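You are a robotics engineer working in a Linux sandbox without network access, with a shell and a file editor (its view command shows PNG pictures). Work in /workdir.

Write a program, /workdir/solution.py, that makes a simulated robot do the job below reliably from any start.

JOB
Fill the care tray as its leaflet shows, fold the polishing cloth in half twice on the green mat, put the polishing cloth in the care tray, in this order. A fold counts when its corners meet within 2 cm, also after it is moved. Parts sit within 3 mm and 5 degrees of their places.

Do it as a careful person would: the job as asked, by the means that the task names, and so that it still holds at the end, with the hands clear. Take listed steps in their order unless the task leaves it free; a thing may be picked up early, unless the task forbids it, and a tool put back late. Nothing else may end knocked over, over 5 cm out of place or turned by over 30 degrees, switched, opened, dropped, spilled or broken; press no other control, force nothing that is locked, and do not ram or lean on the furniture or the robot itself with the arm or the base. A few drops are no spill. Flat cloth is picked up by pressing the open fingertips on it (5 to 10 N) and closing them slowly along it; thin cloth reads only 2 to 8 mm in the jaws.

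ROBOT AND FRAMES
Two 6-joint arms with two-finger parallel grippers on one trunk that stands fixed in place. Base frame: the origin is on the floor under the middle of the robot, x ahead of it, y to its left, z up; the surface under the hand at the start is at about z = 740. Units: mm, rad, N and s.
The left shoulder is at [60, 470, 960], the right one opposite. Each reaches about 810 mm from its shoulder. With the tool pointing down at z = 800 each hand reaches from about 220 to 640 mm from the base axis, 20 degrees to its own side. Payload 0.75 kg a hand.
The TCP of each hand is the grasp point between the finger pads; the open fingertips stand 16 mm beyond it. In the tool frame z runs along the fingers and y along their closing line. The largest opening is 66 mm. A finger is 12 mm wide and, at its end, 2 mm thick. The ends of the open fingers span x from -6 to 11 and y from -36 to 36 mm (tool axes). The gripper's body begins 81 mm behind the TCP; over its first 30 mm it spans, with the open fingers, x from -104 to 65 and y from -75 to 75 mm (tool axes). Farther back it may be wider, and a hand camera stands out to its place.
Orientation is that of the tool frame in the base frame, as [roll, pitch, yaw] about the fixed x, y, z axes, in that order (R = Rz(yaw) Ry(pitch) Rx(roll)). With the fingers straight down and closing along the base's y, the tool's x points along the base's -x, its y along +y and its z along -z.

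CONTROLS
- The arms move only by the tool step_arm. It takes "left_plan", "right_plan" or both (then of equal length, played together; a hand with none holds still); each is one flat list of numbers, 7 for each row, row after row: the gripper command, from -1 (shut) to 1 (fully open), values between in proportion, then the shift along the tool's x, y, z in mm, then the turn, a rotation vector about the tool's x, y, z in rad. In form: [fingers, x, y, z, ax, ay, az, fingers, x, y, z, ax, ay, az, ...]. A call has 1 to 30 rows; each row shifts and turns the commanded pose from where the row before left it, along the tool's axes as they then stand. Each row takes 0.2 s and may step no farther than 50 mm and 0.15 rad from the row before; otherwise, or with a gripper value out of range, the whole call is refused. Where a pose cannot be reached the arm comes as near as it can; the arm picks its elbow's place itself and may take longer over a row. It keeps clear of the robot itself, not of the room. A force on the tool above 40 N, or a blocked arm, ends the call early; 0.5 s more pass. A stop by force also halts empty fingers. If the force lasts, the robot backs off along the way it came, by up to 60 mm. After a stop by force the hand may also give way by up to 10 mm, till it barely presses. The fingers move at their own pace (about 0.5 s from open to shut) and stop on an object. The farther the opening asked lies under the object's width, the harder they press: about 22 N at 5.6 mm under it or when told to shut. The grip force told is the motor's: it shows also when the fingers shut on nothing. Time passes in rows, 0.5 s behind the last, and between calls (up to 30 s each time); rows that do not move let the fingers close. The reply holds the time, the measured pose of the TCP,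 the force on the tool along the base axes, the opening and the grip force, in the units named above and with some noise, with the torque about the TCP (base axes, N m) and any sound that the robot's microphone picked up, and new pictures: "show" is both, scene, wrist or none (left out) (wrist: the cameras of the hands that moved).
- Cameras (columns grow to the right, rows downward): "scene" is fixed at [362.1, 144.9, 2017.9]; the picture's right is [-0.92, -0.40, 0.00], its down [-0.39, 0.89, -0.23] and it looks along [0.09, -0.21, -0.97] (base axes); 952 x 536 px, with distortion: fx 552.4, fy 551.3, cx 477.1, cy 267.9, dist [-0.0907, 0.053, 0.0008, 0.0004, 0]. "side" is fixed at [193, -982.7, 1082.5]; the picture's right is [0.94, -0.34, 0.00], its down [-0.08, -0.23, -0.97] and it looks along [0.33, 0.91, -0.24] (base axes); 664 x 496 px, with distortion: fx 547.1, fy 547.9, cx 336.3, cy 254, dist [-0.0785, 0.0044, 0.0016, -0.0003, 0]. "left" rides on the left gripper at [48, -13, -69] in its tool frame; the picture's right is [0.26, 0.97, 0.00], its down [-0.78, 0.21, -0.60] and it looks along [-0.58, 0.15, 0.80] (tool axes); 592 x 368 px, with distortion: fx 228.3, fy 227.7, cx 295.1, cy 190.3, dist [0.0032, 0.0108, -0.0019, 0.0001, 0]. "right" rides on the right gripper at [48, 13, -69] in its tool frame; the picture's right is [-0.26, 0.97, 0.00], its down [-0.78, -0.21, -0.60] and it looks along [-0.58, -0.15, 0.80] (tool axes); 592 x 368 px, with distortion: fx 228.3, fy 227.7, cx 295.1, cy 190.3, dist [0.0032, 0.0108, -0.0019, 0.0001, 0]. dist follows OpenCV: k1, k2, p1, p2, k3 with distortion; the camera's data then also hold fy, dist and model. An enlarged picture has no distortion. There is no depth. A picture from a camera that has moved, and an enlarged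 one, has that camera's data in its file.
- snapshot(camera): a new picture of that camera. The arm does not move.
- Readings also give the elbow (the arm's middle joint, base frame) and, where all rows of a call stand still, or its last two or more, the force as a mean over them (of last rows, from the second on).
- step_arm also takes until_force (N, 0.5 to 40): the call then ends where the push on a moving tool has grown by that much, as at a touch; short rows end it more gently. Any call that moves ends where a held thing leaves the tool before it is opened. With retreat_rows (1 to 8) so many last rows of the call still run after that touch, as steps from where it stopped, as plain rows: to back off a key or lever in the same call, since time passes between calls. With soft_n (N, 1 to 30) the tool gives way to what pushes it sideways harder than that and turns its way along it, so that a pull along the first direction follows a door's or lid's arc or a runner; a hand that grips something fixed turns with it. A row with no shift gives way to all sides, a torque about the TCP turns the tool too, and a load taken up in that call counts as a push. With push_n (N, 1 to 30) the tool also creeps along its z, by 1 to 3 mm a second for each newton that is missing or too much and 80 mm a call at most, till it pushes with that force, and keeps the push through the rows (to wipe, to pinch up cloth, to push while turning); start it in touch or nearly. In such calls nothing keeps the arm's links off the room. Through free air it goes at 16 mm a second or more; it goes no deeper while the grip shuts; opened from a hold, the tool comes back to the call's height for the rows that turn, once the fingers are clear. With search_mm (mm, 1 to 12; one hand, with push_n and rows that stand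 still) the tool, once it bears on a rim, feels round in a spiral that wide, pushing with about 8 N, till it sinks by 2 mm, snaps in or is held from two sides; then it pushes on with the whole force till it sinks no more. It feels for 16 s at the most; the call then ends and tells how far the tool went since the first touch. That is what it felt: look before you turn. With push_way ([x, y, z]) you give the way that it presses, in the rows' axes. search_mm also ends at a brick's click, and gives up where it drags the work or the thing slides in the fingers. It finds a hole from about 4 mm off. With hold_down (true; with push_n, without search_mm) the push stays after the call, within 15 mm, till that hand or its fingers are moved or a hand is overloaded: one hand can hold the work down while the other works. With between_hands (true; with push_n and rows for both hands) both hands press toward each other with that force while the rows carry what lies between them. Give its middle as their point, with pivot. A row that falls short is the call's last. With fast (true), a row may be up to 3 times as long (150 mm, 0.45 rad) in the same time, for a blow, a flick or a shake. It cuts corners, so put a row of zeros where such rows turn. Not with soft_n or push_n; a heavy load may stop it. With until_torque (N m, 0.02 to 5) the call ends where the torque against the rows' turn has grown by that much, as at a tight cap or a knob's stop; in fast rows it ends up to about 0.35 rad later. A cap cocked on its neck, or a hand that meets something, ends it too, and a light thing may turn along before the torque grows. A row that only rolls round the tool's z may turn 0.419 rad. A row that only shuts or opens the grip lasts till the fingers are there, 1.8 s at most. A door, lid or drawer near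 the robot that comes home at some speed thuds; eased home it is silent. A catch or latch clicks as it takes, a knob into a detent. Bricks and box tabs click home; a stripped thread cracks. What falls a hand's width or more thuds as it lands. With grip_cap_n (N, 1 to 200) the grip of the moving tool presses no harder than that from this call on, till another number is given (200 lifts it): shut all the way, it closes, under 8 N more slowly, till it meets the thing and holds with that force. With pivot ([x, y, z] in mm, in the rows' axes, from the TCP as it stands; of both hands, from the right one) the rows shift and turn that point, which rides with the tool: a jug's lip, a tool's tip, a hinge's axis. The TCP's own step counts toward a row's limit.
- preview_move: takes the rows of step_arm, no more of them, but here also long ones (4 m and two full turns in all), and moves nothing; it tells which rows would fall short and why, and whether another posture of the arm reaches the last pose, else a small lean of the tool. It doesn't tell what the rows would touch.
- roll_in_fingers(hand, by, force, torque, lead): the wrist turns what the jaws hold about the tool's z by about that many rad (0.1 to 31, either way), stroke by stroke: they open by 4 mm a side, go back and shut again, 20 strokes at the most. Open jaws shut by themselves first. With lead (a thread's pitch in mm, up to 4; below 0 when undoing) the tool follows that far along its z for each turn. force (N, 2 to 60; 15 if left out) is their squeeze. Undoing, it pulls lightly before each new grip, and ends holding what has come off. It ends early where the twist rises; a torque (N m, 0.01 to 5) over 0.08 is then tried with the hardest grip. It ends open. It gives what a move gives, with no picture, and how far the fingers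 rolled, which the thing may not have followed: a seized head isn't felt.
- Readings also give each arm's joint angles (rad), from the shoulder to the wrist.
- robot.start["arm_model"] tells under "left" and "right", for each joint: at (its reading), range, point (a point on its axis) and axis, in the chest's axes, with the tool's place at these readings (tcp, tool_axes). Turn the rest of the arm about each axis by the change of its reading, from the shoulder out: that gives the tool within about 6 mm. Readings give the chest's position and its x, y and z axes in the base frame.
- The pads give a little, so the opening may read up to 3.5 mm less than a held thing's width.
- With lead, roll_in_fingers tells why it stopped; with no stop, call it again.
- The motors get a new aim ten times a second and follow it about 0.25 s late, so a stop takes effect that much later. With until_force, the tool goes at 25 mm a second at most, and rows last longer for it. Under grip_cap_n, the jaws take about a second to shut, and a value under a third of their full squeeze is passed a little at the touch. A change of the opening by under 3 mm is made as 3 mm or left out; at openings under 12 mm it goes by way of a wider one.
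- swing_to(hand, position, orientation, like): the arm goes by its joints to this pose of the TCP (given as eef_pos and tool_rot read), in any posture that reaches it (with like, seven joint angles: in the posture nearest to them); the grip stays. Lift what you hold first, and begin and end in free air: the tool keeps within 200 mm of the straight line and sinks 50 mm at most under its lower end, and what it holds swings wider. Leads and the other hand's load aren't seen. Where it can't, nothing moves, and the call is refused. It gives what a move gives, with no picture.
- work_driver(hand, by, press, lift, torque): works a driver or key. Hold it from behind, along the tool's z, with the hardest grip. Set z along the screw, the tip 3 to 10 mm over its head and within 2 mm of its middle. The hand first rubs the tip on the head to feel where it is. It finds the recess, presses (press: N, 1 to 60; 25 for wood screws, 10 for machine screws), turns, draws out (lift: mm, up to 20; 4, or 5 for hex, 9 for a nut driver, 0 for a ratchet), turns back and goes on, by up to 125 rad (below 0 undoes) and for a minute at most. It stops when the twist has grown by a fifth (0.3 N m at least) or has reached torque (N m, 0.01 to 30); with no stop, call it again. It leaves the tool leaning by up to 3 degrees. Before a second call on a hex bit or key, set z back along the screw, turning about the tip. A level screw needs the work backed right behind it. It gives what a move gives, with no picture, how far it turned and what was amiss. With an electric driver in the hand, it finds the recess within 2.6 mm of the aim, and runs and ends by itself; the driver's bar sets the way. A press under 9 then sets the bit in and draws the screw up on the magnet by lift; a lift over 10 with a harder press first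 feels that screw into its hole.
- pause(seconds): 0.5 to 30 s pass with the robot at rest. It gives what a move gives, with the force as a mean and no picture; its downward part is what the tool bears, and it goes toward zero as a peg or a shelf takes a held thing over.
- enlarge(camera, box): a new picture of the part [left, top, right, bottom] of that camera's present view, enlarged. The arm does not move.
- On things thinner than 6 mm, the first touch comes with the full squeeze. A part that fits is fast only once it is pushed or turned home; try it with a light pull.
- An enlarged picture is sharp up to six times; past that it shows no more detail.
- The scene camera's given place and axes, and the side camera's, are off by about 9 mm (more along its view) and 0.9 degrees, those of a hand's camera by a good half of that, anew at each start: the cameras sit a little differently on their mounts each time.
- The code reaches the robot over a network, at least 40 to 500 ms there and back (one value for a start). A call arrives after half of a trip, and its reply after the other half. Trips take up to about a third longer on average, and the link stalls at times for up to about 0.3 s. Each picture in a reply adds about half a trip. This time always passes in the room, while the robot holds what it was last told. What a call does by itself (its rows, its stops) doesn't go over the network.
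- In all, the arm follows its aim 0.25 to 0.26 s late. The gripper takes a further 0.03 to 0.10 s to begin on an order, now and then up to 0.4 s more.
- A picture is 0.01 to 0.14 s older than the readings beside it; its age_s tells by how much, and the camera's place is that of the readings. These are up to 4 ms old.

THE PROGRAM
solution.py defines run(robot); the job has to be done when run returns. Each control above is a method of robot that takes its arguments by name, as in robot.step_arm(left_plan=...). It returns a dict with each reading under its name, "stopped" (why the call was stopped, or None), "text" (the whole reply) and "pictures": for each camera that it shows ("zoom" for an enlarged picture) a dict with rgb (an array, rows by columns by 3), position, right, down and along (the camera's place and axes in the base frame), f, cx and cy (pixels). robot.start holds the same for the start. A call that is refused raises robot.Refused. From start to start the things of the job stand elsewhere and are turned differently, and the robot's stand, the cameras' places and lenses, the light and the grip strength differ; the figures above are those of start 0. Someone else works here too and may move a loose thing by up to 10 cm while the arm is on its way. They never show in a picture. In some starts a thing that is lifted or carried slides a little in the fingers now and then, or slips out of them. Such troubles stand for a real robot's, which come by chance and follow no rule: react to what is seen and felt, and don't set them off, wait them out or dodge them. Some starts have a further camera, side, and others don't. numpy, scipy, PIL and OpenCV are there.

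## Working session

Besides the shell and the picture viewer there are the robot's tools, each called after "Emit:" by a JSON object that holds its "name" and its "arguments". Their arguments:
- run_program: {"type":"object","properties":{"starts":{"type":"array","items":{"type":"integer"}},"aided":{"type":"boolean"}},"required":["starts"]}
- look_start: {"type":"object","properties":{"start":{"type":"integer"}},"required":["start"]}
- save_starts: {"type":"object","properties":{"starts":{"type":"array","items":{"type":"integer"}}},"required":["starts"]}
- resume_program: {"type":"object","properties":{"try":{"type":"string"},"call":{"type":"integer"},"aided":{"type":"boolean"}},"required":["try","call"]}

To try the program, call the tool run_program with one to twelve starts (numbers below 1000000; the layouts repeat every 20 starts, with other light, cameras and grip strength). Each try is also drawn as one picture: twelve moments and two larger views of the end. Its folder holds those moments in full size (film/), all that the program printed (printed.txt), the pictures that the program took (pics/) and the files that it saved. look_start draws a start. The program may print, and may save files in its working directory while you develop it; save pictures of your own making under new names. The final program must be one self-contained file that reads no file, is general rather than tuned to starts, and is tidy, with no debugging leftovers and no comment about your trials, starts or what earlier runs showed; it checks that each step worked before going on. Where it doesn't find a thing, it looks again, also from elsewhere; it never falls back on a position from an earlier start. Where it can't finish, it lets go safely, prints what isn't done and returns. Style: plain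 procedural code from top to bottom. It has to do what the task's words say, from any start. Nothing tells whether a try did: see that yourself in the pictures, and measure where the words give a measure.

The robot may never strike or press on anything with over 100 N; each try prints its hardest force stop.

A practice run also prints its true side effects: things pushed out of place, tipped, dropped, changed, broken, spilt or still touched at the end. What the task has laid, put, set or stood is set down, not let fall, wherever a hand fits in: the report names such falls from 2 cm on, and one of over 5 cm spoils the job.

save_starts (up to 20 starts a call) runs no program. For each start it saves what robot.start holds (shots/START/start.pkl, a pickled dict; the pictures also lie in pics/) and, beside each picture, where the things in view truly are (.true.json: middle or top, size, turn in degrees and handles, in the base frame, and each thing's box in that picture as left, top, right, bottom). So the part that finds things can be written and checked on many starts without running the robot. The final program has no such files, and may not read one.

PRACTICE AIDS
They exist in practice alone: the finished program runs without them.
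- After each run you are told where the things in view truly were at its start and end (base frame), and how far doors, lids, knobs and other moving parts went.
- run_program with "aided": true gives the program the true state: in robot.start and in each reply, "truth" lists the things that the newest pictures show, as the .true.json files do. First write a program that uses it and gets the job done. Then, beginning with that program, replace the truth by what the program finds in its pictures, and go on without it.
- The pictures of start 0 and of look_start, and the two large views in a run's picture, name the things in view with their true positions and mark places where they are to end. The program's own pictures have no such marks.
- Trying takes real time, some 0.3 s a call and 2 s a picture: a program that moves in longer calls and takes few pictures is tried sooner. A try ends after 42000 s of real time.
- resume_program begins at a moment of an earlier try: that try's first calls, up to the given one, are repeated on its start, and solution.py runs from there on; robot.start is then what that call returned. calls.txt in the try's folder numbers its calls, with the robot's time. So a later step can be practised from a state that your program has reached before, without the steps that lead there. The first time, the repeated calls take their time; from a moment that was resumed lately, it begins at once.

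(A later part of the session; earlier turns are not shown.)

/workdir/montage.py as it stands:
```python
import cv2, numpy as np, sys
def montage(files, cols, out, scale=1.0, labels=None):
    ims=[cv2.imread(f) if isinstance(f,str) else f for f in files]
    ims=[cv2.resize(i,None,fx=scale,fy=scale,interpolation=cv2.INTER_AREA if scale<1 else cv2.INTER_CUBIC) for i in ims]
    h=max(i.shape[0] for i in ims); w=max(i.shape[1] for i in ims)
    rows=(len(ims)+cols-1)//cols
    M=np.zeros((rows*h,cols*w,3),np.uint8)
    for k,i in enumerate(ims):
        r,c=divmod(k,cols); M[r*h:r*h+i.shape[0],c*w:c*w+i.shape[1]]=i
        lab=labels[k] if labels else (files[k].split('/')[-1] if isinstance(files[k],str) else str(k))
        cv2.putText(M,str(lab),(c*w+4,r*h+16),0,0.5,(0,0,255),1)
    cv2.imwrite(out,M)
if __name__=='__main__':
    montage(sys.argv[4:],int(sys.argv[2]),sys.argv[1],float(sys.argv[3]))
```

```bash
cd /workdir && cat s6_cloth.py s7_run.py; cat r1.py devhook.py
```

```text
# ---------------------------------------------------------------- seeing the cloth

def cloth_points(w, view, middle, half, step):
    """The points of a level grid that the cloth covers in this picture."""
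    grid = ground_grid(middle, half, step, bench_z(w) + CLOTH_TOP)
    patch = ndimage.binary_opening(is_cloth(w, view, grid), np.ones((3, 3)))
    return grid[ndimage.binary_fill_holes(largest_patch(ndimage.binary_closing(patch, iterations=round(5 / step))))]


def cloth_outline(w, middle, half):
    """The corners of the cloth within this part of the bench (near left, near right, far right, far left), and its points."""
    points = cloth_points(w, look(w, "scene", ground_grid(middle, half, 20, middle[2]).reshape(-1, 3)), middle, half, 0.7)
    if len(points) < 3000:
        raise Setback("the cloth was not found")
    yaw = wrap(np.radians(cv2.minAreaRect(points[:, :2].astype(np.float32))[2]), np.pi / 2)
    corners = np.array([points[(points @ heading(yaw + np.radians(angle))).argmax()] for angle in (135, -135, -45, 45)])
    note('   cloth', carry(np.linalg.inv(mat_pose(w)), corners)[:, :2].round().astype(int).tolist(), 'area', round(len(points) * 0.49 / 100))
    return corners, points


def see_cloth(w):
    """Find the whole cloth, with both hands out of the way."""
    for hand in HANDS:
        park(w, hand)
    points = cloth_points(w, look(w, "scene"), mat_pose(w)[:3, 3], (350, 600), 3)
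    if len(points) < 300:
        raise Setback("the cloth was not found")
    return cloth_outline(w, (points.min(0) + points.max(0)) / 2, np.ptp(points, axis=0)[:2] / 2 + 25)


def cloth_shape(w, corners, points):
    """How far the work on the cloth has come, going by its outline."""
    share = len(points) * 0.7 ** 2 / CLOTH_SIZE ** 2
    width, depth = (np.linalg.norm(corners[[0, 2]] - corners[others], axis=1).mean() / CLOTH_SIZE for others in ([1, 3], [3, 1]))
    in_tray = carry(np.linalg.inv(tray_pose(w)), points)
    if share > 0.8:
        return "flat"
    if 0.4 < share < 0.6 and width > 0.88 and depth < 0.62:
        return "folded once"
    if 0.18 < share < 0.34 and max(width, depth) < 0.65:
        inside = (np.abs(in_tray[:, :2]) < np.add(TRAY_HALF, 3)).all(1) & (in_tray[:, 0] > INSERT_END - 10)
        return "in the tray" if inside.mean() > 0.97 else "folded twice"
    return "rumpled"


def check_unmoved(w, points):
    """Make sure that no cloth shows outside the place where it was seen."""
    grid = ground_grid((points.min(0) + points.max(0)) / 2, np.ptp(points, axis=0)[:2] / 2 + 50, 2, points[0, 2])
    yellow = grid[ndimage.binary_opening(is_cloth(w, look(w, "scene", grid[::10, ::10].reshape(-1, 3)), grid), np.ones((3, 3)))]
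    outside = (cKDTree(points[::7]).query(yellow)[0] > 7).sum() * 2 ** 2
    note('   outside', outside)
    if outside > 600:
        raise Setback("the cloth has been moved")


def on_outline(points, spot, inward):
    """This spot, moved along `inward` onto the mat at the cloth's outermost edge."""
    near = points[np.abs((points - spot) @ np.cross(UP, inward)) < 10]
    return spot + inward * ((near - spot) @ inward).min() + UP * (MAT_TOP - CLOTH_TOP)


def open_corner(w, corners, points, inward):
    """A frame on the mat at the cloth's far right corner, with x pointing away along its right edge and y inward."""
    far, near = np.cross(inward, UP), points[np.linalg.norm(points - corners[2], axis=1) < 45]
    return frame(far * (near @ far).max() + inward * (near @ inward).min() + UP * (bench_z(w) + MAT_TOP), np.c_[far, inward, UP])


def read_layers(w, view, corner):
    """Seen from outside, each layer's hem is a step from dark to bright, and the top layer's is the innermost.

    Returns the top layer's corner, and how far inward the next hem lies, both from the outermost corner."""
    local = ground_grid((-18, 20), (32, 36), 0.25, 5)
    xs, ys, grid = local[:, 0, 0], local[0, :, 1], carry(corner, local)
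    cloth = largest_patch(ndimage.binary_opening(is_cloth(w, view, grid), iterations=4))
    shade = np.nan_to_num(colours_at(view, grid)[..., :2].mean(-1))
    sharp, soft = (ndimage.gaussian_filter(shade, (4, width), order=(0, 1)) for width in (1.6, 8))
    labels, _ = ndimage.label((sharp - soft > 0.01) & ndimage.binary_dilation(cloth, iterations=5))
    hems = np.isin(labels, [label for label, (rows, _) in enumerate(ndimage.find_objects(labels), 1) if np.ptp(xs[rows]) > 12])
    innermost = np.where(hems, ys, -99).max(1)
    end = np.argmax(np.r_[(np.diff(innermost) < -2) & (xs[1:] > -30), True]) - 4
    if innermost[end] == -99 or cloth[-1].any() or cloth[:, 0].any():
        raise Setback("the cloth's corner is not where it was")
    outermost = np.array([xs[cloth.any(1)].max(), ys[cloth[xs > -25].any(0)].min()])
    second = ys[hems[end - 20] & (ys < innermost[end - 20] - 3.5)].max(initial=outermost[1])
    return (xs[end], innermost[end] - 2.7) - outermost, max(0, second - 1.5 - outermost[1])


# ---------------------------------------------------------------- gripping the cloth

def can_follow(w, hand, poses, gap):
    """Whether the arm can pass through these poses with the hand's body clear of everything."""
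    points = hand_points(gap)
    body = points[points[:, 2] < -20]
    way = [nudged(a, difference(b, a) * share) for a, b in zip(poses, poses[1:]) for share in np.linspace(0, 1, 2 + int(np.linalg.norm(difference(b, a)[:3]) / 15))]
    return (within_reach(w, hand, poses[0]) and all(reach_to_spare(w, hand, pose, True) > 12 for pose in way)
            and all(room_around(w, carry(pose, body)) > 7 for pose in way[::2]))


def pressing(w, hand, force):
    """The options for pressing down, and a little toward the shoulder, or the soft arm would skid outward."""
    pose = true_pose(w, hand)
    way = unit(-UP - 0.45 * heading(bearing(pose[:3, 3] - w.arms[hand].shoulder))) @ pose[:3, :3]
    return dict(push_n=force, push_way=[float(value) for value in way])


def hover(w, hand, pose, opening):
    w.arms[hand].gap, above = opening, shifted(pose, UP * 18)
    if np.linalg.norm(difference(above, true_pose(w, hand))[:3]) > 8:
        travel(w, hand, above)


def land(w, hand, pose):
    """Bring the hovering fingertips down on this pose till they touch, and again if they are off it."""
    aim = pose
    for attempt in range(4):
        if attempt:
            glide(w, {hand: [shifted(true_pose(w, hand), UP * 35), shifted(aim, UP * 18)]}, 8)
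        glide(w, {hand: [shifted(aim, UP * 7)]}, 4)
        glide(w, {hand: [shifted(aim, -UP * 5)]}, 3, until_force=4)
        miss = (true_pose(w, hand) - pose)[:3, 3] * [1, 1, 0]
        note('   land', hand, (miss @ pose[:3, :2]).round(1))
        if (np.abs(miss @ pose[:3, :2]) < (3.5, 2.2)).all():
            return
        aim = shifted(aim, -0.6 * miss)


def shut_on_cloth(w, hand, thinnest, thickest, force):
    """Ease the push, so that the fingers can slide, and shut them fully. Returns whether they hold cloth as they should."""
    arm = w.arms[hand]
    note('   closed', w.reading[hand + "_finger_gap"], round(w.reading[hand + '_finger_force']))
    waiting = w.reading[hand + "_finger_gap"] * (w.reading[hand + "_finger_force"] < 5)
    set_gap(w, {hand: [waiting] * 3 + [0, 0]}, **pressing(w, hand, force))
    if w.reading[hand + "_finger_force"] < 15 or w.reading[hand + "_finger_gap"] > thickest:
        note('   weak', w.reading[hand + "_finger_gap"], w.reading[hand + "_finger_force"])
        set_gap(w, {hand: [w.reading[hand + "_finger_gap"] + 4.5, 0, 0]})
    note('   shut', w.reading[hand + "_finger_gap"], round(w.reading[hand + '_finger_force']))
    if not thinnest < w.reading[hand + "_finger_gap"] < thickest:
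        set_gap(w, {hand: [30, 30]})
        return False
    arm.load, arm.trail = w.reading[hand + "_finger_gap"], [true_pose(w, hand)]
    return True


def pinch(w, hand, pose):
    """Press the open fingertips on flat cloth and close them slowly along it."""
    for opening in PINCH_OPENINGS:
        hover(w, hand, pose, opening)
        land(w, hand, pose)
        gaps = [*closing(opening, 10.5), 0, 0]
        play(w, {hand: [true_pose(w, hand)] * len(gaps)}, {hand: gaps}, **pressing(w, hand, 9.0))
        if shut_on_cloth(w, hand, 1.2, 5.5, 1.0):
            return
    raise Setback(f"the {hand} hand did not get the cloth")


def fingertips(w, hand, inward):
    """The outer and the inner fingertip."""
    tips = carry(true_pose(w, hand), [(0, side * w.reading[hand + "_finger_gap"] / 2, 0) for side in (1, -1)])
    return tips[np.argsort(tips @ inward)]


def rocked(pin, inward, axes, gap, climb):
    """The pose with the inner fingertip at `pin`, and by `climb` higher than the outer one."""
    tilt = turn(np.cross(inward, UP) * np.arcsin(climb / gap))
    return frame(pin - tilt @ inward * gap / 2, tilt @ axes)


def closing(first, last):
    """Openings from the first to the last, in steps that the gripper does not leave out."""
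    return np.linspace(first, last, 1 + int((first - last) / 3.3))


def rock(w, hand, inward, floor, steps, force, shut=False):
    """While pressing, close toward the inner fingertip, with the outer one at the height `floor`.

    A step gives the opening, how much higher the inner tip is, and how far it is aimed inward.
    Returns the height at which the outer tip ends."""
    outer, inner = fingertips(w, hand, inward)
    level = turn(np.cross(UP, inward) * np.arcsin(unit(inner - outer)[2])) @ true_pose(w, hand)[:3, :3]
    track = [rocked(np.r_[inner[:2], floor + climb] + inward * ahead, inward, level, gap, climb) for gap, climb, ahead in steps]
    play(w, {hand: track + track[-1:] * 2 * shut}, {hand: [step[0] for step in steps] + [0, 0] * shut}, **pressing(w, hand, force))
    return fingertips(w, hand, inward)[0, 2]


def scoop_pose(edge, inward, axes, layers, opening):
    """The pose in which a scoop at this point of the lowest layer's edge begins, with the inner fingertip down."""
    return rocked(edge + inward * (SCOOP_DEPTH + 3.5) + UP * LAYER * layers, inward, axes, opening, LAYER * layers - 2.5)


def scoop(w, hand, points, edge, inward, axes, layers, opening):
    """Take all layers at their edge, and lift it a little.

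    The inner fingertip feels how thick they are. The outer one slides along the mat up to them.
    Then the inner one pins them, so that they rise into a ridge, and comes off before the fingers shut on that."""
    hover(w, hand, scoop_pose(edge, inward, axes, layers, opening), opening)
    check_unmoved(w, points)
    land(w, hand, scoop_pose(edge, inward, axes, layers, opening))
    where = lambda tag: note('  ', tag, ((fingertips(w, hand, inward) - edge) @ inward).round(1), (fingertips(w, hand, inward)[:, 2] - bench_z(w) - MAT_TOP).round(1), w.reading[hand + '_force'][2]) or _close(w, hand)
    set_gap(w, {hand: [opening] * 5}, **pressing(w, hand, 3.5))
    where('felt')
    top, thick, clear = fingertips(w, hand, inward)[1, 2], LAYER * layers, 6.0
    floor = rock(w, hand, inward, top - thick, [(gap, clear, 0) for gap in [*closing(opening, SCOOP_DEPTH), SCOOP_DEPTH]], 3.5)
    thick, slack = np.clip(top - floor, 0.6 * thick, 1.6 * thick), 0.3 * layers - 0.8
    where(f'jog {top - floor:.1f}')
    lack = np.clip(SCOOP_DEPTH - (fingertips(w, hand, inward)[1] - edge) @ inward, -5, 4)
    lack *= abs(lack) > 1.5 and layers == 4
    gaps = [SCOOP_DEPTH + 2 * lack] * 2 + list(closing(SCOOP_DEPTH + 2 * lack, 14.6)) + [14.6]
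    steps = [(gap, thick + np.interp(gap, (14.6, 18, 25), (2.5, 0.9 + slack, slack)), lack + np.clip(1.5 * k - 3, 0, {2: 0.5, 4: 3}[layers])) for k, gap in enumerate(gaps)]
    rock(w, hand, inward, floor, [(gaps[0], clear, lack)] + steps, 9.0, shut=layers == 2 or _start_no() % 2 == 0)
    where('swept')
    if not shut_on_cloth(w, hand, *{2: (1.2, 8.6, 2.5), 4: (3.25, 8.6, 1.0)}[layers]):
        raise Setback(f"the {hand} hand did not get the cloth")
    _close(w, hand)
    glide(w, {hand: [shifted(true_pose(w, hand), UP * 15 + inward * 4)]}, 8)
    note('   lifted', w.reading[hand + '_finger_gap'], round(w.reading[hand + '_finger_force']))


def release(w, paths, opening):
    """Open the fingers only a little, so that the layers stay, and take them away through these poses."""
    set_gap(w, {hand: np.linspace(opening / 2.7, opening, 4) for hand in paths})
    glide(w, paths, 12)


def put_cloth_back(w):
    """Each hand that still holds the cloth goes back the way that it came, and lets go."""
    holders = [hand for hand in HANDS if w.arms[hand].load and not w.arms[hand].holds]
    if holders:
        count = min(len(w.arms[hand].trail) for hand in holders)
        try:
            glide(w, {hand: w.arms[hand].trail[:0:-1][:count - 1] + [shifted(w.arms[hand].trail[0], UP * 5)] for hand in holders}, 12)
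        finally:
            release(w, {hand: [true_pose(w, hand) @ frame(UP * -40)] for hand in holders}, 26)


# ---------------------------------------------------------------- folding

def first_way(w, hand, grip, half, offset):
    """The price of the least leaning poses by which a hand takes its end of the middle line to the front, and these."""
    side = SIDE[hand]
    for price, first, last in sorted((abs(first - 20) + abs(last - 20) + abs(first - last), first, last)
                                     for first in range(16, 45, 4) for last in range(4, 29, 4)):
        poses = [mat_pose(w) @ frame(offset + (x, side * (half - ease), z), turn([0, -np.radians(tilt), 0]) @ hand_axes(
            -side * np.pi / 2, np.radians(np.interp(x, (-60, 10), (last, first))))) for x, z, tilt, ease in FIRST_FOLD]
        poses = [grip @ frame(0, turn([0, -np.radians(first), 0]))] + poses[:-1] + [poses[-2] @ frame(UP * -35), poses[-1]]
        if can_follow(w, hand, poses, 30):
            return price, poses
    return np.inf, None


def plan_first_fold(w, corners):
    """Each hand's poses for the first fold, placed so that the later steps are within reach too."""
    middles = {"left": corners[[0, 3]].mean(0), "right": corners[[1, 2]].mean(0)}
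    across, leftward = unit(middles["left"] - middles["right"]), mat_pose(w)[:3, 1]
    size = np.linalg.norm(corners[[0, 1]] - corners[[3, 2]], axis=1).mean()
    grips = {hand: frame(middles[hand] - side * PINCH_INSET * across, hand_axes(bearing(-side * across))) for hand, side in SIDE.items()}
    best = (np.inf, None)
    for shift in (10, 20, 0, -10, -20):
        offset = np.array([max(-10, NEAREST_CREASE - w.state[0] - FIRST_FOLD[-2][0]), shift, 0])
        middle = carry(mat_pose(w), offset + (FIRST_FOLD[-2][0] + 56, 0, MAT_TOP))
        later = second_way(w, middle + leftward * 144, -leftward, 288)[0] + 2 * np.degrees(stowing_way(w, middle - leftward * 144, leftward, 0, SCOOP_OPENING)[0])
        if later < best[0]:
            ways = {hand: first_way(w, hand, grips[hand], size / 2 - PINCH_INSET + 5, offset) for hand in HANDS}
            price = later + sum(price for price, _ in ways.values()) + abs(shift - 14) / 2
            note('   plan', offset, round(later, 1), [price for price, _ in ways.values()])
< truncated lines 265-348 >
...ted(pose, UP * 22))
    glide(w, {hand: [shifted(pose, UP * 14)]}, 4)
    glide(w, {hand: [pose]}, 3, until_force=3)
    first = true_pose(w, hand)
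    goal = true_pose(w, hand)[:3, 3] + shift
    for _ in range(3):
        rest = (goal - true_pose(w, hand)[:3, 3]) * [1, 1, 0]
        if rest @ unit(shift) < 2.5:
            break
        glide(w, {hand: [shifted(true_pose(w, hand), rest + 4 * unit(rest) + 2 * corner[:3, 0])]}, 3, **pressing(w, hand, 2.0))
        note('   drawn', (shift @ corner[:3, :2]).round(), ((true_pose(w, hand) - first)[:3, 3] @ corner[:3, :3]).round(1), 'z', round(first[2, 3] - corner[2, 3], 1))
    glide(w, {hand: [shifted(true_pose(w, hand), UP * 30)]}, 8)


def square_cloth(w):
    """Look at the four corners from close by. If they lie apart, slide the upper two toward the lower two."""
    for attempt in range(4):
        corner = open_corner(w, *see_cloth(w), w.lower_edge[1])
        if attempt: _judge(w, f'FOLD2 sq{attempt}')
        lowest = carry(np.linalg.inv(corner), w.lower_corner)[:2]
        lowest = np.clip(lowest, (-25, 0), (0, 35)) * (-25 < lowest[0] < 8 and -6 < lowest[1] < 35)
        w.arms["right"].gap = OPEN
        travel(w, "right", leaning_to_reach(w, corner, (-22, 15, 50), np.pi / 2))
        view = look(w, "right", carry(corner, [(x, y, z) for x in (-60, 14) for y in (-16, 56) for z in (0, 12)]))
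        _keep_corner(w, view, corner, attempt)
        top, second = read_layers(w, view, corner)
        along, short, overhang = *(top - lowest), lowest[1] - second
        apart = np.hypot(along, max(short, overhang + 4))
        shift = np.array([max(0, -6 - along), min(1 + (overhang - short) / 2, 99 * (overhang > 12)), 0])
        note('   layers', top, round(second, 1), 'lowest', lowest, 'shift', shift[:2].round(), 'apart', round(apart, 1))
        if apart < 13.5 or np.linalg.norm(shift) < 3.5 or attempt == 3:
            break
        drag(w, (top[0] - 28, top[1] + 25, 0), corner[:3, :3] @ shift, corner)
    if apart > 20:
        print("The cloth's corners could not be brought within 2 cm of each other.")


def stowing_way(w, edge, inward, aside, opening):
    """The least lean with which the right hand can take the folded cloth to the bay, and its poses."""
    yaw = bearing(inward) - np.pi / 2
    lifts = [(45, 45, 12), (65, 100, 15), (60, 160, 15)]
    steps = [(55, 160, 15), (58, 112, 17), (26, 80, 20), (-12, 56, 22), (-46, 38, 22)]
    for lean in np.radians([0, 6, 12, 18, 24, 30, 38]):
        poses = [scoop_pose(edge, inward, hand_axes(yaw, lean), 4, opening)] + [
            frame(edge + along * inward + UP * z, hand_axes(yaw, lean, np.radians(tilt))) for along, z, tilt in lifts] + [
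            tray_pose(w) @ frame((BAY_MIDDLE[0] + aside, y, TRAY_FLOOR + z), hand_axes(0, lean, np.radians(tilt))) for y, z, tilt in steps]
        if can_follow(w, "right", poses[:4], opening) and can_follow(w, "right", poses[3:], 32):
            return lean, poses
    return np.inf, None


def stow_cloth(w, corners, points):
    """Scoop up all four layers at their open side, let them hang over the bay and lay them down in it."""
    hand, (edge, inward) = "right", w.lower_edge
    overhang = (edge - on_outline(points, edge, inward)) @ inward if np.linalg.norm(edge + 75 * inward - corners.mean(0)) < 25 else np.inf
    if not -4 < overhang < 30:
        inward = unit(corners[[0, 3]].mean(0) - corners[[1, 2]].mean(0))
        edge, overhang = on_outline(points, corners[[1, 2]].mean(0), inward), 0.0
    opening, aside = min(OPEN, SCOOP_OPENING + max(0, overhang - 3)), (edge - corners.mean(0)) @ np.cross(inward, UP)
    see_tray(w)
    lean, poses = stowing_way(w, edge, inward, aside, opening)
    if poses is None:
        raise Stuck("the folded cloth is out of reach")
    note('carry: lean', np.degrees(lean).round(), 'overhang', round(overhang, 1))
    planned = tray_pose(w)
    scoop(w, hand, points, edge, inward, hand_axes(bearing(inward) - np.pi / 2, lean), 4, opening)
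    glide(w, {hand: poses[1:4]}, 15)
    track_tray(w)
    note('   tray', difference(tray_pose(w), planned)[[0, 1, 5]] * [1, 1, 57])
    poses = [tray_pose(w) @ np.linalg.inv(planned) @ pose for pose in poses]
    glide(w, {hand: poses[4:5]}, 15)
    note('   over', w.reading[hand + '_finger_gap'])
    glide(w, {hand: poses[5:]}, 10)
    release(w, {hand: [true_pose(w, hand) @ frame(UP * -60)]}, 32)


def change_cloth(w, work, before, after):
    """Do this work on the cloth, if it has the shape for it, and see what has come of it."""
    corners, points = see_cloth(w)
    if cloth_shape(w, corners, points) == before:
        try:
            work(w, corners, points)
        finally:
            put_cloth_back(w)
        corners, points = see_cloth(w)
    shape = cloth_shape(w, corners, points)
    _judge(w, {'folded once': 'FOLD1', 'folded twice': 'FOLD2', 'in the tray': 'BAY'}[after])
    if shape == before:
        raise Setback(f"the cloth is still {before}")
    if shape != after:
        raise Stuck(f"the cloth is {shape} instead of {after}")
# ---------------------------------------------------------------- the job

def persist(w, step, *arguments, tries=8):
    """Repeat a step after each setback, that often at the most."""
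    for attempt in range(tries):
        try:
            for hand in HANDS if attempt else ():
                rise(w, hand, 130)
            return step(w, *arguments)
        except Setback as setback:
            print(f"Trying again: {setback}.")
            note('SETBACK', setback, len(w.robot.log))
    raise Stuck(f"a step failed {tries} times")


def clear_hands(w):
    """Set down what a hand still holds, and take both hands away."""
    for hand in HANDS:
        name = w.arms[hand].holds
        if name:
            set_down(w, hand, standing_places(name, relay_spot(w, name)))
        park(w, hand)


def run(robot):
    w = begin(robot)
    steps = [("finding the mat and the tray", survey)]
    steps += [(f"putting the {name} in the tray", bring_to_tray, name) for name in PARTS]
    steps += [("folding the cloth once", change_cloth, fold_first, "flat", "folded once"),
              ("folding it a second time", change_cloth, fold_second, "folded once", "folded twice"),
              ("squaring its corners", square_cloth),
              ("putting it in the tray", change_cloth, stow_cloth, "folded twice", "in the tray")]
    for index, (_, *step) in enumerate(steps):
        try:
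            persist(w, *step)
        except (Stuck, robot.Refused) as trouble:
            print(f"Stopped: {trouble}. Not done: {', '.join(step[0] for step in steps[index:])}.")
            try:
                persist(w, clear_hands, tries=3)
            except (Stuck, robot.Refused) as trouble:
                print(f"The hands could not be taken away: {trouble}.")
            return
    print("The parts and the folded cloth are in the tray.")

_begin, _persist = begin, persist
def begin(robot):
    w = _begin(robot); m = _truth(robot.start).get('green mat_top'); w.true_mat = m['top'] if m else None; w.step_no = 0
    return w
def persist(w, step, *arguments, **kw):
    _persist(w, step, *arguments, **kw); w.step_no += 1; _save(w, f'step{w.step_no}')


# ================================================================ development only
import pickle as _pickle, time as _time, traceback as _tb
np.set_printoptions(precision=2, suppress=True, linewidth=170)
import builtins as _b
def note(*a): _b.print(*a, file=open('notes.txt', 'a'))
class _Logger:
    def __init__(s, robot):
        s._r = robot; s.start = robot.start; s.Refused = robot.Refused; s.log = [('start', {}, s._pack(robot.start))]
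    def _pack(s, r):
        d = dict(r); d['pictures'] = {}
        for c, p in (r.get('pictures') or {}).items():
            p = dict(p); p['png'] = cv2.imencode('.png', p.pop('rgb')[:, :, ::-1], [cv2.IMWRITE_PNG_COMPRESSION, 1])[1]; d['pictures'][c] = p
        return d
    def __getattr__(s, name):
        def f(**kw):
            r = getattr(s._r, name)(**kw)
            if r.get('stopped') and 'as was asked' not in r['stopped']: note('   !!', len(s.log), r['stopped'][:110])
            s.log.append((name, kw, s._pack(r))); return r
        return f
def _truth(r): return {t['name'].replace('touch up ', '').replace('filler ', '') + ('_top' if 'top' in t else ''): t for t in r.get('truth', [])}
_run = run
def run(robot):
    if getattr(robot, 'replaying', False) is True: return _run(robot)
    lg = _Logger(robot); t = _time.process_time()
    try: _run(lg)
    except Exception: _tb.print_exc()
    finally:
        _pickle.dump(lg.log, open('log.pkl', 'wb')); print('cpu', round(_time.process_time() - t, 1))
def _save(w, name):
    d = dict(vars(w)); n = len(w.robot.log) - 1 + getattr(w, 'calls0', 0); d.pop('robot'); d.pop('reading'); d['calls0'] = n
    _pickle.dump(d, open(f'ckpt_{name}.pkl', 'wb')); note('checkpoint', name, 'after call', n)
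def _load(robot, run, name):
    import glob
    w = SimpleNamespace(**_pickle.load(open(glob.glob(f'/workdir/runs/{run}/ckpt_{name}.pkl')[0], 'rb')))
    w.robot, w.reading = robot, robot.start
    for a in w.arms.values(): vars(a).setdefault('holds', None); vars(a).setdefault('held', None); vars(a).setdefault('load', 0.0); vars(a).setdefault('barred', []); vars(a).setdefault('trail', [])
    vars(w).setdefault('casts', {}); vars(w).setdefault('misses', [])
    return w
def _snap(w, cam='scene', around=None):
    if around is None: return call(w, 'snapshot', camera=cam)
    v = make_view(w.sidepic, cam) if cam == 'side' else w.lenses[cam]
    v.pose = v.told
    px = project(v, around); size = np.array(v.rgb.shape[1::-1]); half = size / 2 * np.clip((np.ptp(px, axis=0) / size).max(), 1 / 6, 0.9)
    mid = np.clip((px.min(0) + px.max(0)) / 2, half, size - half)
    return call(w, 'enlarge', camera=cam, box=[float(x) for x in np.r_[mid - half, mid + half]])
def _state(w, hands=HANDS):
    return ' '.join(f"{h[0]}: p{true_pose(w, h)[:3, 3].round(1)} F{np.array(w.reading[h + '_force'])} gap {w.reading[h + '_finger_gap']} {w.reading[h + '_finger_force']}" for h in hands)
def _mine(w, r, p):
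    m = _truth(r).get('green mat_top'); w.true_mat = m['top'] if m else w.true_mat
    return carry(mat_pose(w), np.array(p, float) - w.true_mat + [0, 0, 2])
def _corners(w, tag=''):
    r = _snap(w, 'scene', carry(mat_pose(w), oblong((0, -100, 0), (200, 330), 2)[:, 0])); c = _truth(r).get('polishing cloth')
    if c is None: note(tag, 'cloth not seen'); return None
    C = _mine(w, r, c['own_corners']); w.hull = _mine(w, r, c['corners']); note(tag, C.round().astype(int).tolist(), 'hull', w.hull[:, :2].round().astype(int).tolist(), c['top_z'], c['lies_open']); return C
def _side(w):
    if w.sidepic is not None: _snap(w, 'side', carry(mat_pose(w), oblong((0, -100, 50), (200, 200), 2)[:, 0]))

def _last_truth(w):
    for _, _, r in w.robot.log[::-1]:
        if r.get('pictures'): return r
def _judge(w, tag, snap=False):
    if 'truth' not in w.robot.start: return
    if snap: _snap(w, 'scene', carry(mat_pose(w), oblong((0, 0, 0), (200, 220), 2)[:, 0]))
    r = _last_truth(w); c = _truth(r).get('polishing cloth')
    if c is None: note(tag, 'cloth not seen'); return
    C = _mine(w, r, c['own_corners']); d = lambda a, b: (C[a] - C[b]).round().astype(int).tolist(); n = lambda a, b: round(float(np.linalg.norm(C[a] - C[b])))
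    if tag == 'FOLD1': note(tag, 'gaps', n(0, 3), n(1, 2), d(0, 3), d(1, 2), 'top', c['top_z'])
    else: note(tag, 'worst', max(n(a, b) for a in range(4) for b in range(a)), 'from FR: NR', d(1, 2), 'NL', d(0, 2), 'FL', d(3, 2), 'top', c['top_z'])
    if tag == 'BAY': note('   hull in bay', (carry(np.linalg.inv(tray_pose(w)), _mine(w, r, c['corners']))[:, :2] - BAY_MIDDLE).round().tolist())
def _hang(w):
    if 'truth' not in w.robot.start: return
    r = _snap(w, 'scene', carry(mat_pose(w), oblong((0, 0, 80), (200, 220), 2)[:, 0])); c = _truth(r).get('polishing cloth')
    if c is None: return
    C = _mine(w, r, c['own_corners']); note('   HANG near, far', [round(true_pose(w, h)[2, 3] - C[k, 2]) for h, k in (('left', 0), ('left', 3), ('right', 1), ('right', 2))])
def _fake(w):
    w.seated = list(PARTS); w.parts = {n: hole_pose(w, n) for n in PARTS}
    for _, _, r in w.robot.log:
        m = _truth(r).get('green mat_top')
        if m: w.true_mat = m['top']

def _film(w, hand):
    if not getattr(w, 'film', False): return
    p = true_pose(w, hand)[:3, 3]; note('   film', _state(w, [hand]))
    _snap(w, 'side', np.array([p + (x, y, z) for x in (-110, 110) for y in (-60, 60) for z in (min(-90, 730 - p[2]), 50)])); _snap(w, hand); _judge(w, '   now')
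def _sidepic(w):
    import json
    d = json.load(open('/workdir/runs/033_start12/pics/000_side.json')); L = _pickle.load(open('/workdir/runs/033_start12/log.pkl', 'rb'))
    p = dict(L[0][2]['pictures']['side']); p['rgb'] = cv2.imdecode(p['png'], 1); w.sidepic = p; w.film = True

def _start_no():
    import os
    return int(os.getcwd().split('start')[-1].split('_')[0])
def _own(w):
    r = _snap(w, 'scene', carry(mat_pose(w), oblong((-60, 0, 0), (140, 200), 2)[:, 0])); c = _truth(r).get('polishing cloth')
    return _mine(w, r, c['own_corners'])

def _close0(w, hand):
    if getattr(w, 'close', False): look(w, hand, carry(true_pose(w, hand), [(x, y, 0) for x in (-25, 25) for y in (-45, 45)]))

_PEEKS = []
def _peek(w, hand, edge, inward, v):
    _PEEKS.append((edge, inward, v.pose, v.focal, v.centre, v.rgb, v.hidden, w.casts[hand])); _pickle.dump(_PEEKS, open('peeks.pkl', 'wb'))
def _shot(w, hand):
    look(w, hand, carry(true_pose(w, hand), [(x, y, z) for x in (-25, 25) for y in (-70, 70) for z in (-10, 40)]))
def _limit(w):
    T = _truth(w.robot.start); m = w.true_mat; lim = 99
    for n, t in T.items():
        if n in PARTS and t['centre'][0] < m[0] + 25 + max(0, 467 - m[0]) - 30 + t['size'][0] / 2: lim = min(lim, t['centre'][1] - t['size'][0] / 2 - 5 - (m[1] + 150))
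    w.pull_limit = lim; note('pull limit', lim)

_RIDGES = []
def _ridge(w, hand):
    v = look(w, hand, carry(true_pose(w, hand), [(x, y, 0) for x in (-10, 35) for y in (-30, 30)]))
    _RIDGES.append((hand, true_pose(w, hand), v.pose, v.focal, v.centre, cv2.imencode('.png', v.rgb)[1], np.packbits(v.hidden), w.casts[hand])); _pickle.dump(_RIDGES, open('ridges.pkl', 'wb'))

_CORN = []
def _keep_corner(w, v, corner, tag):
    r = _last_truth(w); c = _truth(r).get('polishing cloth') if r else None
    C = carry(np.linalg.inv(corner), _mine(w, r, c['own_corners'])) if c else None
    _CORN.append(dict(tag=tag, kind='y90', corner=corner, pose=v.pose, focal=v.focal, centre=v.centre, png=cv2.imencode('.png', v.rgb)[1], hidden=np.packbits(v.hidden), cast=w.casts[v.name], C=C))
    _pickle.dump(_CORN, open('corn.pkl', 'wb'))
    if c: note('   corner', C[:, :2].round().astype(int).tolist(), 'abs FR', (carry(corner, C[2]) - w.lower_corner).round()[:2])

if '_close' not in globals(): _close = _close0
```

```bash
cd /workdir && cat s1_arm.py; cat dd2.py; cat tt.sh
```

```text
# ---------------------------------------------------------------- the arms

def make_arm(start, hand):
    model = start["arm_model"][hand]
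    chest = frame(start["chest position"], squared_up(np.array(start["chest axes"]).T))
    tool = chest @ frame(model["tcp"], squared_up(np.array(model["tool_axes"]).T))
    points = carry(chest, model["point"])[MOVING_JOINTS]
    return SimpleNamespace(
        at=np.array(model["at"])[MOVING_JOINTS], limits=np.array(model["range"])[MOVING_JOINTS],
        points=points, axes=unit(np.array(model["axis"])[MOVING_JOINTS] @ chest[:3, :3].T),
        tip=tool @ frame(TIP), shoulder=points[1], lead=np.zeros(6), gap=OPEN, lens=None, last_look=None,
        holds=None, held=None, load=0.0, trail=[], barred=[])


def chain(arm, joints):
    """The tip's pose at these joint angles, with each joint's point and axis."""
    pose, points, axes = np.eye(4), [], []
    for point, axis, angle in zip(arm.points, arm.axes, joints - arm.at):
        points.append(carry(pose, point))
        axes.append(pose[:3, :3] @ axis)
        rotation = turn(axis * angle)
        pose = pose @ frame(point - rotation @ point, rotation)
    return pose @ arm.tip, np.array(points), np.array(axes)


def joint_twists(pose, points, axes):
    return np.vstack([np.cross(axes, pose[:3, 3] - points).T, axes.T])


def levers(pose, points, axes):
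    """The lever of the weight about each joint, in units of 300 mm."""
    weights = np.array([points[4]] * 3 + [pose[:3, 3]] * 3)
    return (np.cross(weights - points, -UP) * axes).sum(1) / 300


def solve_joints(arm, goal, joints, true_pose=None):
    scale = np.array([1, 1, 1, 200, 200, 200.0])
    for _ in range(25):
        pose, points, axes = chain(arm, joints)
        error = difference(goal, true_pose(joints) if true_pose else pose) * scale
        if np.abs(error).max() < 0.01:
            break
        twists = joint_twists(pose, points, axes) * scale[:, None]
        step = np.linalg.solve(twists.T @ twists + 25 * np.eye(6), twists.T @ error)
        joints = joints + step * min(1, 0.4 / np.abs(step).max())
    return joints


def read_pose(w, hand):
    axes = Rotation.from_euler("xyz", w.reading[hand + "_tool_rot"]).as_matrix()
    return frame(w.reading[hand + "_eef_pos"], axes) @ frame(TIP)


def read_joints(w, hand):
    return solve_joints(w.arms[hand], read_pose(w, hand), np.array(w.reading[hand + "_joint angles"])[MOVING_JOINTS])


def true_pose(w, hand, joints=None):
    """Where the tip really is at these readings, by the errors that the pictures have shown."""
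    arm, errors = w.arms[hand], w.state[ARM[hand]]
    joints = read_joints(w, hand) if joints is None else joints
    bend = np.r_[0, errors[6:8], 0, errors[8], 0] * levers(*chain(arm, joints))
    pose = shifted(chain(arm, joints + errors[:6] + bend)[0], errors[9:12])
    return nudged(pose @ nudged(np.eye(4), errors[12:18]), errors[18:24])


def error_twists(w, hand, joints):
    """How the tip's true pose changes with each of that arm's errors."""
    pose, points, axes = chain(w.arms[hand], joints)
    twists = joint_twists(pose, points, axes)
    bends = (twists * levers(pose, points, axes))[:, [1, 2, 4]]
    return np.hstack([twists, bends, np.eye(6)[:, :3], np.kron(np.eye(2), pose[:3, :3]), np.eye(6)])


def reach_to_spare(w, hand, pose, twisted=False):
    """How far the arm is from being stretched out at this pose; -1 if its wrist could not take it.

    The forearm may roll by more than a right angle only if `twisted` allows it."""
    arm = w.arms[hand]
    if any(np.linalg.norm(difference(pose, barred) * [1, 1, 0, 250, 250, 250]) < 60 for barred in arm.barred):
        return -1
    upper, fore, tool = np.linalg.norm(np.diff(np.vstack([arm.points[[1, 2, 4]], arm.tip[:3, 3]]), axis=0), axis=1)
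    to_wrist = pose[:3, 3] - tool * pose[:3, 2] - arm.shoulder
    span, out = np.linalg.norm(to_wrist), heading(bearing(to_wrist))
    if not 190 < span < upper + fore or to_wrist @ out < 150 or to_wrist[0] + arm.shoulder[0] < TRUNK_FRONT:
        return -1
    slope = np.arcsin(to_wrist[2] / span) - np.arccos((span ** 2 + fore ** 2 - upper ** 2) / (2 * span * fore))
    forearm = out * np.cos(slope) + UP * np.sin(slope)
    hinge, bend = unit(np.cross(forearm, pose[:3, 2])), np.arccos(forearm @ pose[:3, 2])
    least_bend, least_hinge = (0.2, -0.9) if twisted else (0.3, 0)
    fits = least_bend < bend < 1.9 and hinge @ np.cross(UP, out) > least_hinge and hinge @ pose[:3, 1] > -0.88
    return upper + fore - span if fits else -1


def within_reach(w, hand, pose):
    return reach_to_spare(w, hand, pose) > 12


def call(w, control, **arguments):
    reply = getattr(w.robot, control)(**arguments)
    if "left_eef_pos" in reply:
        w.reading = reply
    return reply


def aim_of(arm, joints, lead):
    """The TCP pose to ask for so that the soft joints come to rest at these angles."""
    return chain(arm, joints + lead - DROOP * levers(*chain(arm, joints)))[0] @ frame(-TIP)


def friction(arm, joints):
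    return FRICTION + LOAD_FRICTION * np.abs(levers(*chain(arm, joints)))


def joints_for(w, hand, pose, near):
    return solve_joints(w.arms[hand], pose, near, lambda angles: true_pose(w, hand, angles))


def plan_rows(w, hand, poses, gaps, presses):
    """Rows that lead the tip through these true poses; for each, the joints' aim and their run one way.

    In free air each joint is aimed ahead by its friction. A pressing hand would only skid from that."""
    arm, joints, rows, states = w.arms[hand], read_joints(w, hand), [], []
    lead, run = arm.lead, np.zeros(6)
    aim = aim_of(arm, joints, lead)
    for pose, gap in zip(poses, gaps):
        following = joints_for(w, hand, pose, joints)
        change, band = following - joints, friction(arm, following)
        lead = lead if presses else np.clip(lead + 3 * change, -band, band)
        run = np.where(run * change < 0, change, run + change)
        step = np.linalg.inv(aim) @ aim_of(arm, following, lead)
        shift, rotation = step[:3, 3], turn_of(step[:3, :3])
        share = min(1, 49 / (np.linalg.norm(shift) + 1e-9), 0.148 / (np.linalg.norm(rotation) + 1e-9))
        rows += [float(value) for value in (2 * gap / OPEN - 1, *(shift * share), *(rotation * share))]
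        aim, joints = aim @ frame(shift * share, turn(rotation * share)), following
        states.append((joints + lead, run, float(gap)))
    return rows, states


def note_lead(w, hand, aimed, run):
    """A joint that has been running trails its aim by its friction; one that stuck, by what is read."""
    joints = read_joints(w, hand)
    band = friction(w.arms[hand], joints)
    stuck = np.clip(aimed - joints, -1.5 * band, 1.5 * band)
    w.arms[hand].lead = np.where(np.abs(run) > 0.7 * band + np.radians(0.3), np.sign(run) * band, stuck)


def check_grip(w, hand):
    arm = w.arms[hand]
    if w.reading[hand + "_finger_gap"] < 0.4 * arm.load:
        name, arm.holds, arm.load = arm.holds, None, 0.0
        if name:
            w.parts[name] = frame([*(true_pose(w, hand) @ arm.held)[:2, 3], bench_z(w)])
        raise Setback(f"the {name or 'cloth'} slipped out of the {hand} hand")


def play(w, tracks, gaps=None, **options):
    """Move through the poses of each hand's track, one a row. Returns whether a touch ended the move.

    A call that presses begins with a few still rows, in which the push builds up."""
    count, done, presses = len(next(iter(tracks.values()))), 0, "push_n" in options
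    gaps = {hand: np.broadcast_to((gaps or {}).get(hand, w.arms[hand].gap), count) for hand in tracks}
    while done < count:
        size = count - done if count - done <= 30 else min(30, (count - done + 1) // 2)
        rows = ([done] * 4 * presses + list(range(done, done + size)))[:30]
        plans = {hand: plan_rows(w, hand, [tracks[hand][k] for k in rows], gaps[hand][rows], presses) for hand in tracks}
        reply = call(w, "step_arm", show="none", **{hand + "_plan": plans[hand][0] for hand in plans}, **options)
        stopped, short = reply["stopped"], re.search(r"out of reach.*?row (\d+)", reply["text"])
        row = re.search(r"row (\d+)", stopped or "") or short
        if short: note('   !! short', len(w.robot.log), reply['text'][short.start():][:140])
        last = int(np.clip(int(row[1]) if row else len(rows), 1, len(rows))) - 1
        for hand, (_, states) in plans.items():
            aimed, run, w.arms[hand].gap = states[last]
            w.arms[hand].trail += tracks[hand][done:rows[last] + 1]
            note_lead(w, hand, aimed, run)
        for hand in tracks:
            check_grip(w, hand)
        if stopped and "left the tool" not in stopped and not presses:
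            if "until_force" in options:
                return True
            raise Setback(stopped)
        done = rows[last] + 1
        for hand in tracks if short and done == count else ():
            if np.linalg.norm((true_pose(w, hand) - tracks[hand][-1])[:3, 3]) > 15:
                w.arms[hand].barred.append(tracks[hand][-1])
                raise Setback(f"a pose was out of the {hand} hand's reach")
    return False


def glide(w, paths, stride=30.0, gaps=None, **options):
    """Go along straight pieces through each hand's list of poses, easing in and out."""
    paths = {hand: [true_pose(w, hand)] + list(poses) for hand, poses in paths.items()}
    steps = {hand: [difference(b, a) for a, b in zip(poses, poses[1:])] for hand, poses in paths.items()}
    lengths = np.max([[max(np.linalg.norm(step[:3]) / stride, np.linalg.norm(step[3:]) / 0.1, 1e-6) for step in own]
                      for own in steps.values()], axis=0)
    marks = np.r_[0, np.cumsum(lengths)]
    pace = np.ones(int(np.ceil(marks[-1])) + (2 if marks[-1] > 1.5 else 0))
    pace[[0, -1]] = 0.4
    along = np.cumsum(pace) / pace.sum() * marks[-1]
    pieces = np.clip(np.searchsorted(marks, along) - 1, 0, len(lengths) - 1)
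    tracks = {hand: [nudged(paths[hand][k], steps[hand][k] * (s - marks[k]) / lengths[k]) for k, s in zip(pieces, along)]
              for hand in paths}
    return play(w, tracks, gaps, **options)


def set_gap(w, gaps, **options):
    """Take each hand's fingers through its list of openings, one a row, while the arms stand still."""
    plans = {hand + "_plan": [float(value) for gap in series for value in (2 * gap / OPEN - 1, 0, 0, 0, 0, 0, 0)]
             for hand, series in gaps.items()}
    if call(w, "step_arm", show="none", **plans, **options)["stopped"]:
        call(w, "step_arm", show="none", **{name: plan[-7:] * 3 for name, plan in plans.items()})
    for hand, series in gaps.items():
        w.arms[hand].gap, w.arms[hand].load = float(series[-1]), 0.0


def park_pose(w, hand):
    return frame(w.arms[hand].shoulder + [200, 110 * SIDE[hand], 30], hand_axes(0.0))


import pickle,glob,sys,numpy as np,cv2
from montage import montage
np.set_printoptions(precision=2,suppress=True,linewidth=200)
exec(''.join(open(f).read() for f in sorted(glob.glob('s[0-8]_*.py'))))
note=print; _state=lambda *a:''
def unpack(r):
    r=dict(r); r['pictures']={c:dict(p,rgb=cv2.imdecode(p['png'],1)[:,:,::-1]) for c,p in r['pictures'].items()}; return r
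def world(d,ck):
    L=pickle.load(open(f'runs/{d}/log.pkl','rb')); w=SimpleNamespace(**pickle.load(open(f'runs/{d}/ckpt_{ck}.pkl','rb'))); w.reading=[r for n,kw,r in L[:w.calls0+1] if 'left_eef_pos' in r][-1]; return L,w
def at(w,L,k):
    "make the next look() return call k"
    w.reading=[r for n,kw,r in L[:k] if 'left_eef_pos' in r][-1]; w.robot=SimpleNamespace(enlarge=lambda **kw:unpack(L[k][2]),snapshot=lambda **kw:unpack(L[k][2]),log=[])
def truth(r): return {t['name'].replace('touch up ','').replace('filler ','')+('_top' if 'top' in t else ''):t for t in r.get('truth',[])}
def draw(w,view,name,pose,im=None,col=(0,0,255)):
    im=view.rgb[:,:,::-1].copy() if im is None else im
    for p in project(view,carry(pose,visible_outline(w,view,name,pose)[:,0])): cv2.circle(im,tuple(int(v) for v in p),1,col,-1)
    return im
#!/bin/bash
# compact whole-job summary
cd /workdir; n=$(ls runs | tail -1 | cut -d_ -f1); for d in runs/${1:-$n}_*; do
echo -n "${d##*start} seat$(grep -c 'checkpoint step[2-8] ' $d/notes.txt) "
grep -E 'FOLD|swept|lifted|BAY|SETBACK|overhang|layers|limit|!! short' $d/notes.txt | sed -E 's/ top [0-9.]+//; s/from FR: //; s/swept \[ *(\S+) +(\S+) *\].*/sw\2/; s/(FOLD1) gaps ([0-9]+ [0-9]+).*/F1 \2/; s/, /,/g; s/carry: lean ([0-9]+).0 overhang/| oh/; s/lifted /l/; s/SETBACK the /!/; s/SETBACK /!/; s/worst //; s/layers.*shift (\[.*\]) apart/sh\1 ap/; s/!! [0-9]+ stopped.*limit.*/FORCE/; s/!! short.*/SHORT/; s/FOLD2/F2/; s/N[RL] |FL //g' | tr '\n' ' ' | tr -s ' '; grep -E "Error|Stopped|could not" $d/printed.txt | cut -c1-120 | tr '\n' ' '; echo; done
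```

```bash
cd /workdir && sed -n 262,352p s6_cloth.py
```

```text
            ways = {hand: first_way(w, hand, grips[hand], size / 2 - PINCH_INSET + 5, offset) for hand in HANDS}
            price = later + sum(price for price, _ in ways.values()) + abs(shift - 14) / 2
            note('   plan', offset, round(later, 1), [price for price, _ in ways.values()])
            best = min(best, (price, {hand: poses for hand, (_, poses) in ways.items()}), key=lambda plan: plan[0])
    if best[1] is None:
        raise Stuck("the cloth is out of reach")
    return best[1]


def fold_first(w, corners, points):
    """Pinch both ends of the middle line, lift till the halves hang together, and lay them down toward the robot."""
    ways = plan_first_fold(w, corners)
    for hand in HANDS:
        hover(w, hand, ways[hand][0], PINCH_OPENINGS[0])
    check_unmoved(w, points)
    for hand in HANDS:
        pinch(w, hand, ways[hand][0])
    glide(w, {hand: [shifted(true_pose(w, hand), UP * 90), ways[hand][1]] for hand in HANDS}, 15)
    note('   hang', np.linalg.norm((true_pose(w, 'left') - true_pose(w, 'right'))[:3, 3]).round(1), [w.reading[h + k] for h in HANDS for k in ('_finger_gap', '_finger_force')])
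    _hang(w)
    glide(w, {hand: ways[hand][1:6] for hand in HANDS}, 12)
    glide(w, {hand: ways[hand][6:7] for hand in HANDS})
    release(w, {hand: [true_pose(w, hand) @ frame(UP * -35), ways[hand][-1]] for hand in HANDS}, 22)


def folding_poses(w, goal, inward, lean, tilt):
    """Poses that carry the gripped edge over to the point `goal` of the other one. The last two unroll the hem."""
    steps = [(243, 40, 0.15), (203, 78, 0.35), (153, 105, 0.55), (100, 72, 0.8), (50, 18, 1), (29, 38, 1), (14, 53, 1)]
    return [frame(goal - back * inward + UP * z, hand_axes(bearing(inward) + np.pi / 2, *np.radians([lean, -tilt * share])))
            for back, z, share in steps]


def second_way(w, edge, inward, length):
    """The best way to fold this edge of the strip over: its price, hand, lean, tilt, and how far the strip is first pulled back."""
    ways = [(1.5 * lean + abs(tilt + 12) + pull / 10, hand, lean, tilt, pull) for lean in (0, 6, 12, 18, 24, 30)
            for hand, tilts, pulls in (("left", range(0, 37, 6), (0, 30, 60, 90)), ("right", (-12, 0, 12), (0,))) for tilt in tilts for pull in pulls]
    for price, hand, lean, tilt, pull in sorted(ways):
        first = scoop_pose(edge, inward, hand_axes(bearing(inward) + np.pi / 2, np.radians(lean)), 2, SCOOP_OPENING)
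        last = rocked(edge + inward * 40, inward, hand_axes(bearing(inward) + np.pi / 2, np.radians(lean)), 14.6, 4.5)
        goal = edge + (length - pull) * inward
        swept = carry(frame(edge - inward * pull + UP * 10, first[:3, :3]), [(x, 0, 0) for x in range(-80, 81, 20)])
        if (within_reach(w, "right", frame(goal, hand_axes(0.0))) or not pull) and (not pull or room_around(w, swept) > 10) and can_follow(
                w, hand, [first, last] + folding_poses(w, goal, inward, lean, tilt), 50):
            return price, hand, lean, tilt, pull
    return np.inf, None, 0, 0, 0


def fold_second(w, corners, points):
    """Scoop up the middle of the left edge, both layers, and carry it over to the right one."""
    inward = unit(corners[2] - corners[3])
    edge, goal = on_outline(points, corners[[0, 3]].mean(0), inward), on_outline(points, corners[[1, 2]].mean(0), -inward)
    _, hand, lean, tilt, pull = second_way(w, edge, inward, (goal - edge) @ inward)
    if hand is None:
        raise Stuck("the folded cloth is out of reach")
    note('fold 2:', hand, 'lean', lean, 'tilt', tilt, 'pull', pull, 'length', round((goal - edge) @ inward))
    scoop(w, hand, points, edge, inward, hand_axes(bearing(inward) + np.pi / 2, np.radians(lean)), 2, SCOOP_OPENING)
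    aside = (true_pose(w, hand)[:3, 3] - edge) @ np.cross(UP, inward)
    if pull:
        glide(w, {hand: [shifted(true_pose(w, hand), -inward * pull - UP * 3)]}, 10)
        corners, points = cloth_outline(w, goal - inward * (pull + 40), (100, 90))
        inward = unit((corners[[1, 2]].mean(0) + aside * np.cross(UP, inward) - true_pose(w, hand)[:3, 3]) * [1, 1, 0])
        before, goal = goal, on_outline(points, corners[[1, 2]].mean(0), -inward)
        note('   pulled', (goal - before).round(), 'yaw', np.degrees(bearing(inward)).round(1), 'taut', ((goal - true_pose(w, hand)[:3, 3]) @ inward).round(1)); _judge(w, 'FOLD1')
    w.lower_edge, w.lower_corner = (goal, -inward), open_corner(w, corners, points, -inward)[:3, 3]
    spare = 10 * (w.reading[hand + "_finger_gap"] < 3.6)
    poses = folding_poses(w, goal + aside * np.cross(UP, inward) - spare * inward, inward, lean, tilt)
    glide(w, {hand: poses[:-2]}, 12)
    note('   laid', (true_pose(w, hand) - poses[-3])[:3, 3].round(), w.reading[hand + '_finger_gap'])
    set_gap(w, {hand: np.linspace(12, 32, 4)})
    glide(w, {hand: poses[-2:]}, 12)


def leaning_to_reach(w, base, spot, yaw):
    """The least leaning pose in which the right hand reaches this spot of the frame `base`."""
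    for lean in np.radians(np.arange(0, 43, 6)):
        pose = base @ frame(spot, hand_axes(yaw, lean))
        if can_follow(w, "right", [pose, shifted(pose, UP * 30)], w.arms["right"].gap):
            return pose
    raise Setback("the cloth's corner is out of reach")


def drag(w, spot, shift, corner):
    """Slide the upper layers over the lower ones, under the shut fingertips of the right hand."""
    hand = "right"
    w.arms[hand].gap = 0.0
    pose = leaning_to_reach(w, corner, spot, 0)
    travel(w, hand, shifted(pose, UP * 22))
    glide(w, {hand: [shifted(pose, UP * 14)]}, 4)
    glide(w, {hand: [pose]}, 3, until_force=3)
    first = true_pose(w, hand)
    goal = true_pose(w, hand)[:3, 3] + shift
```

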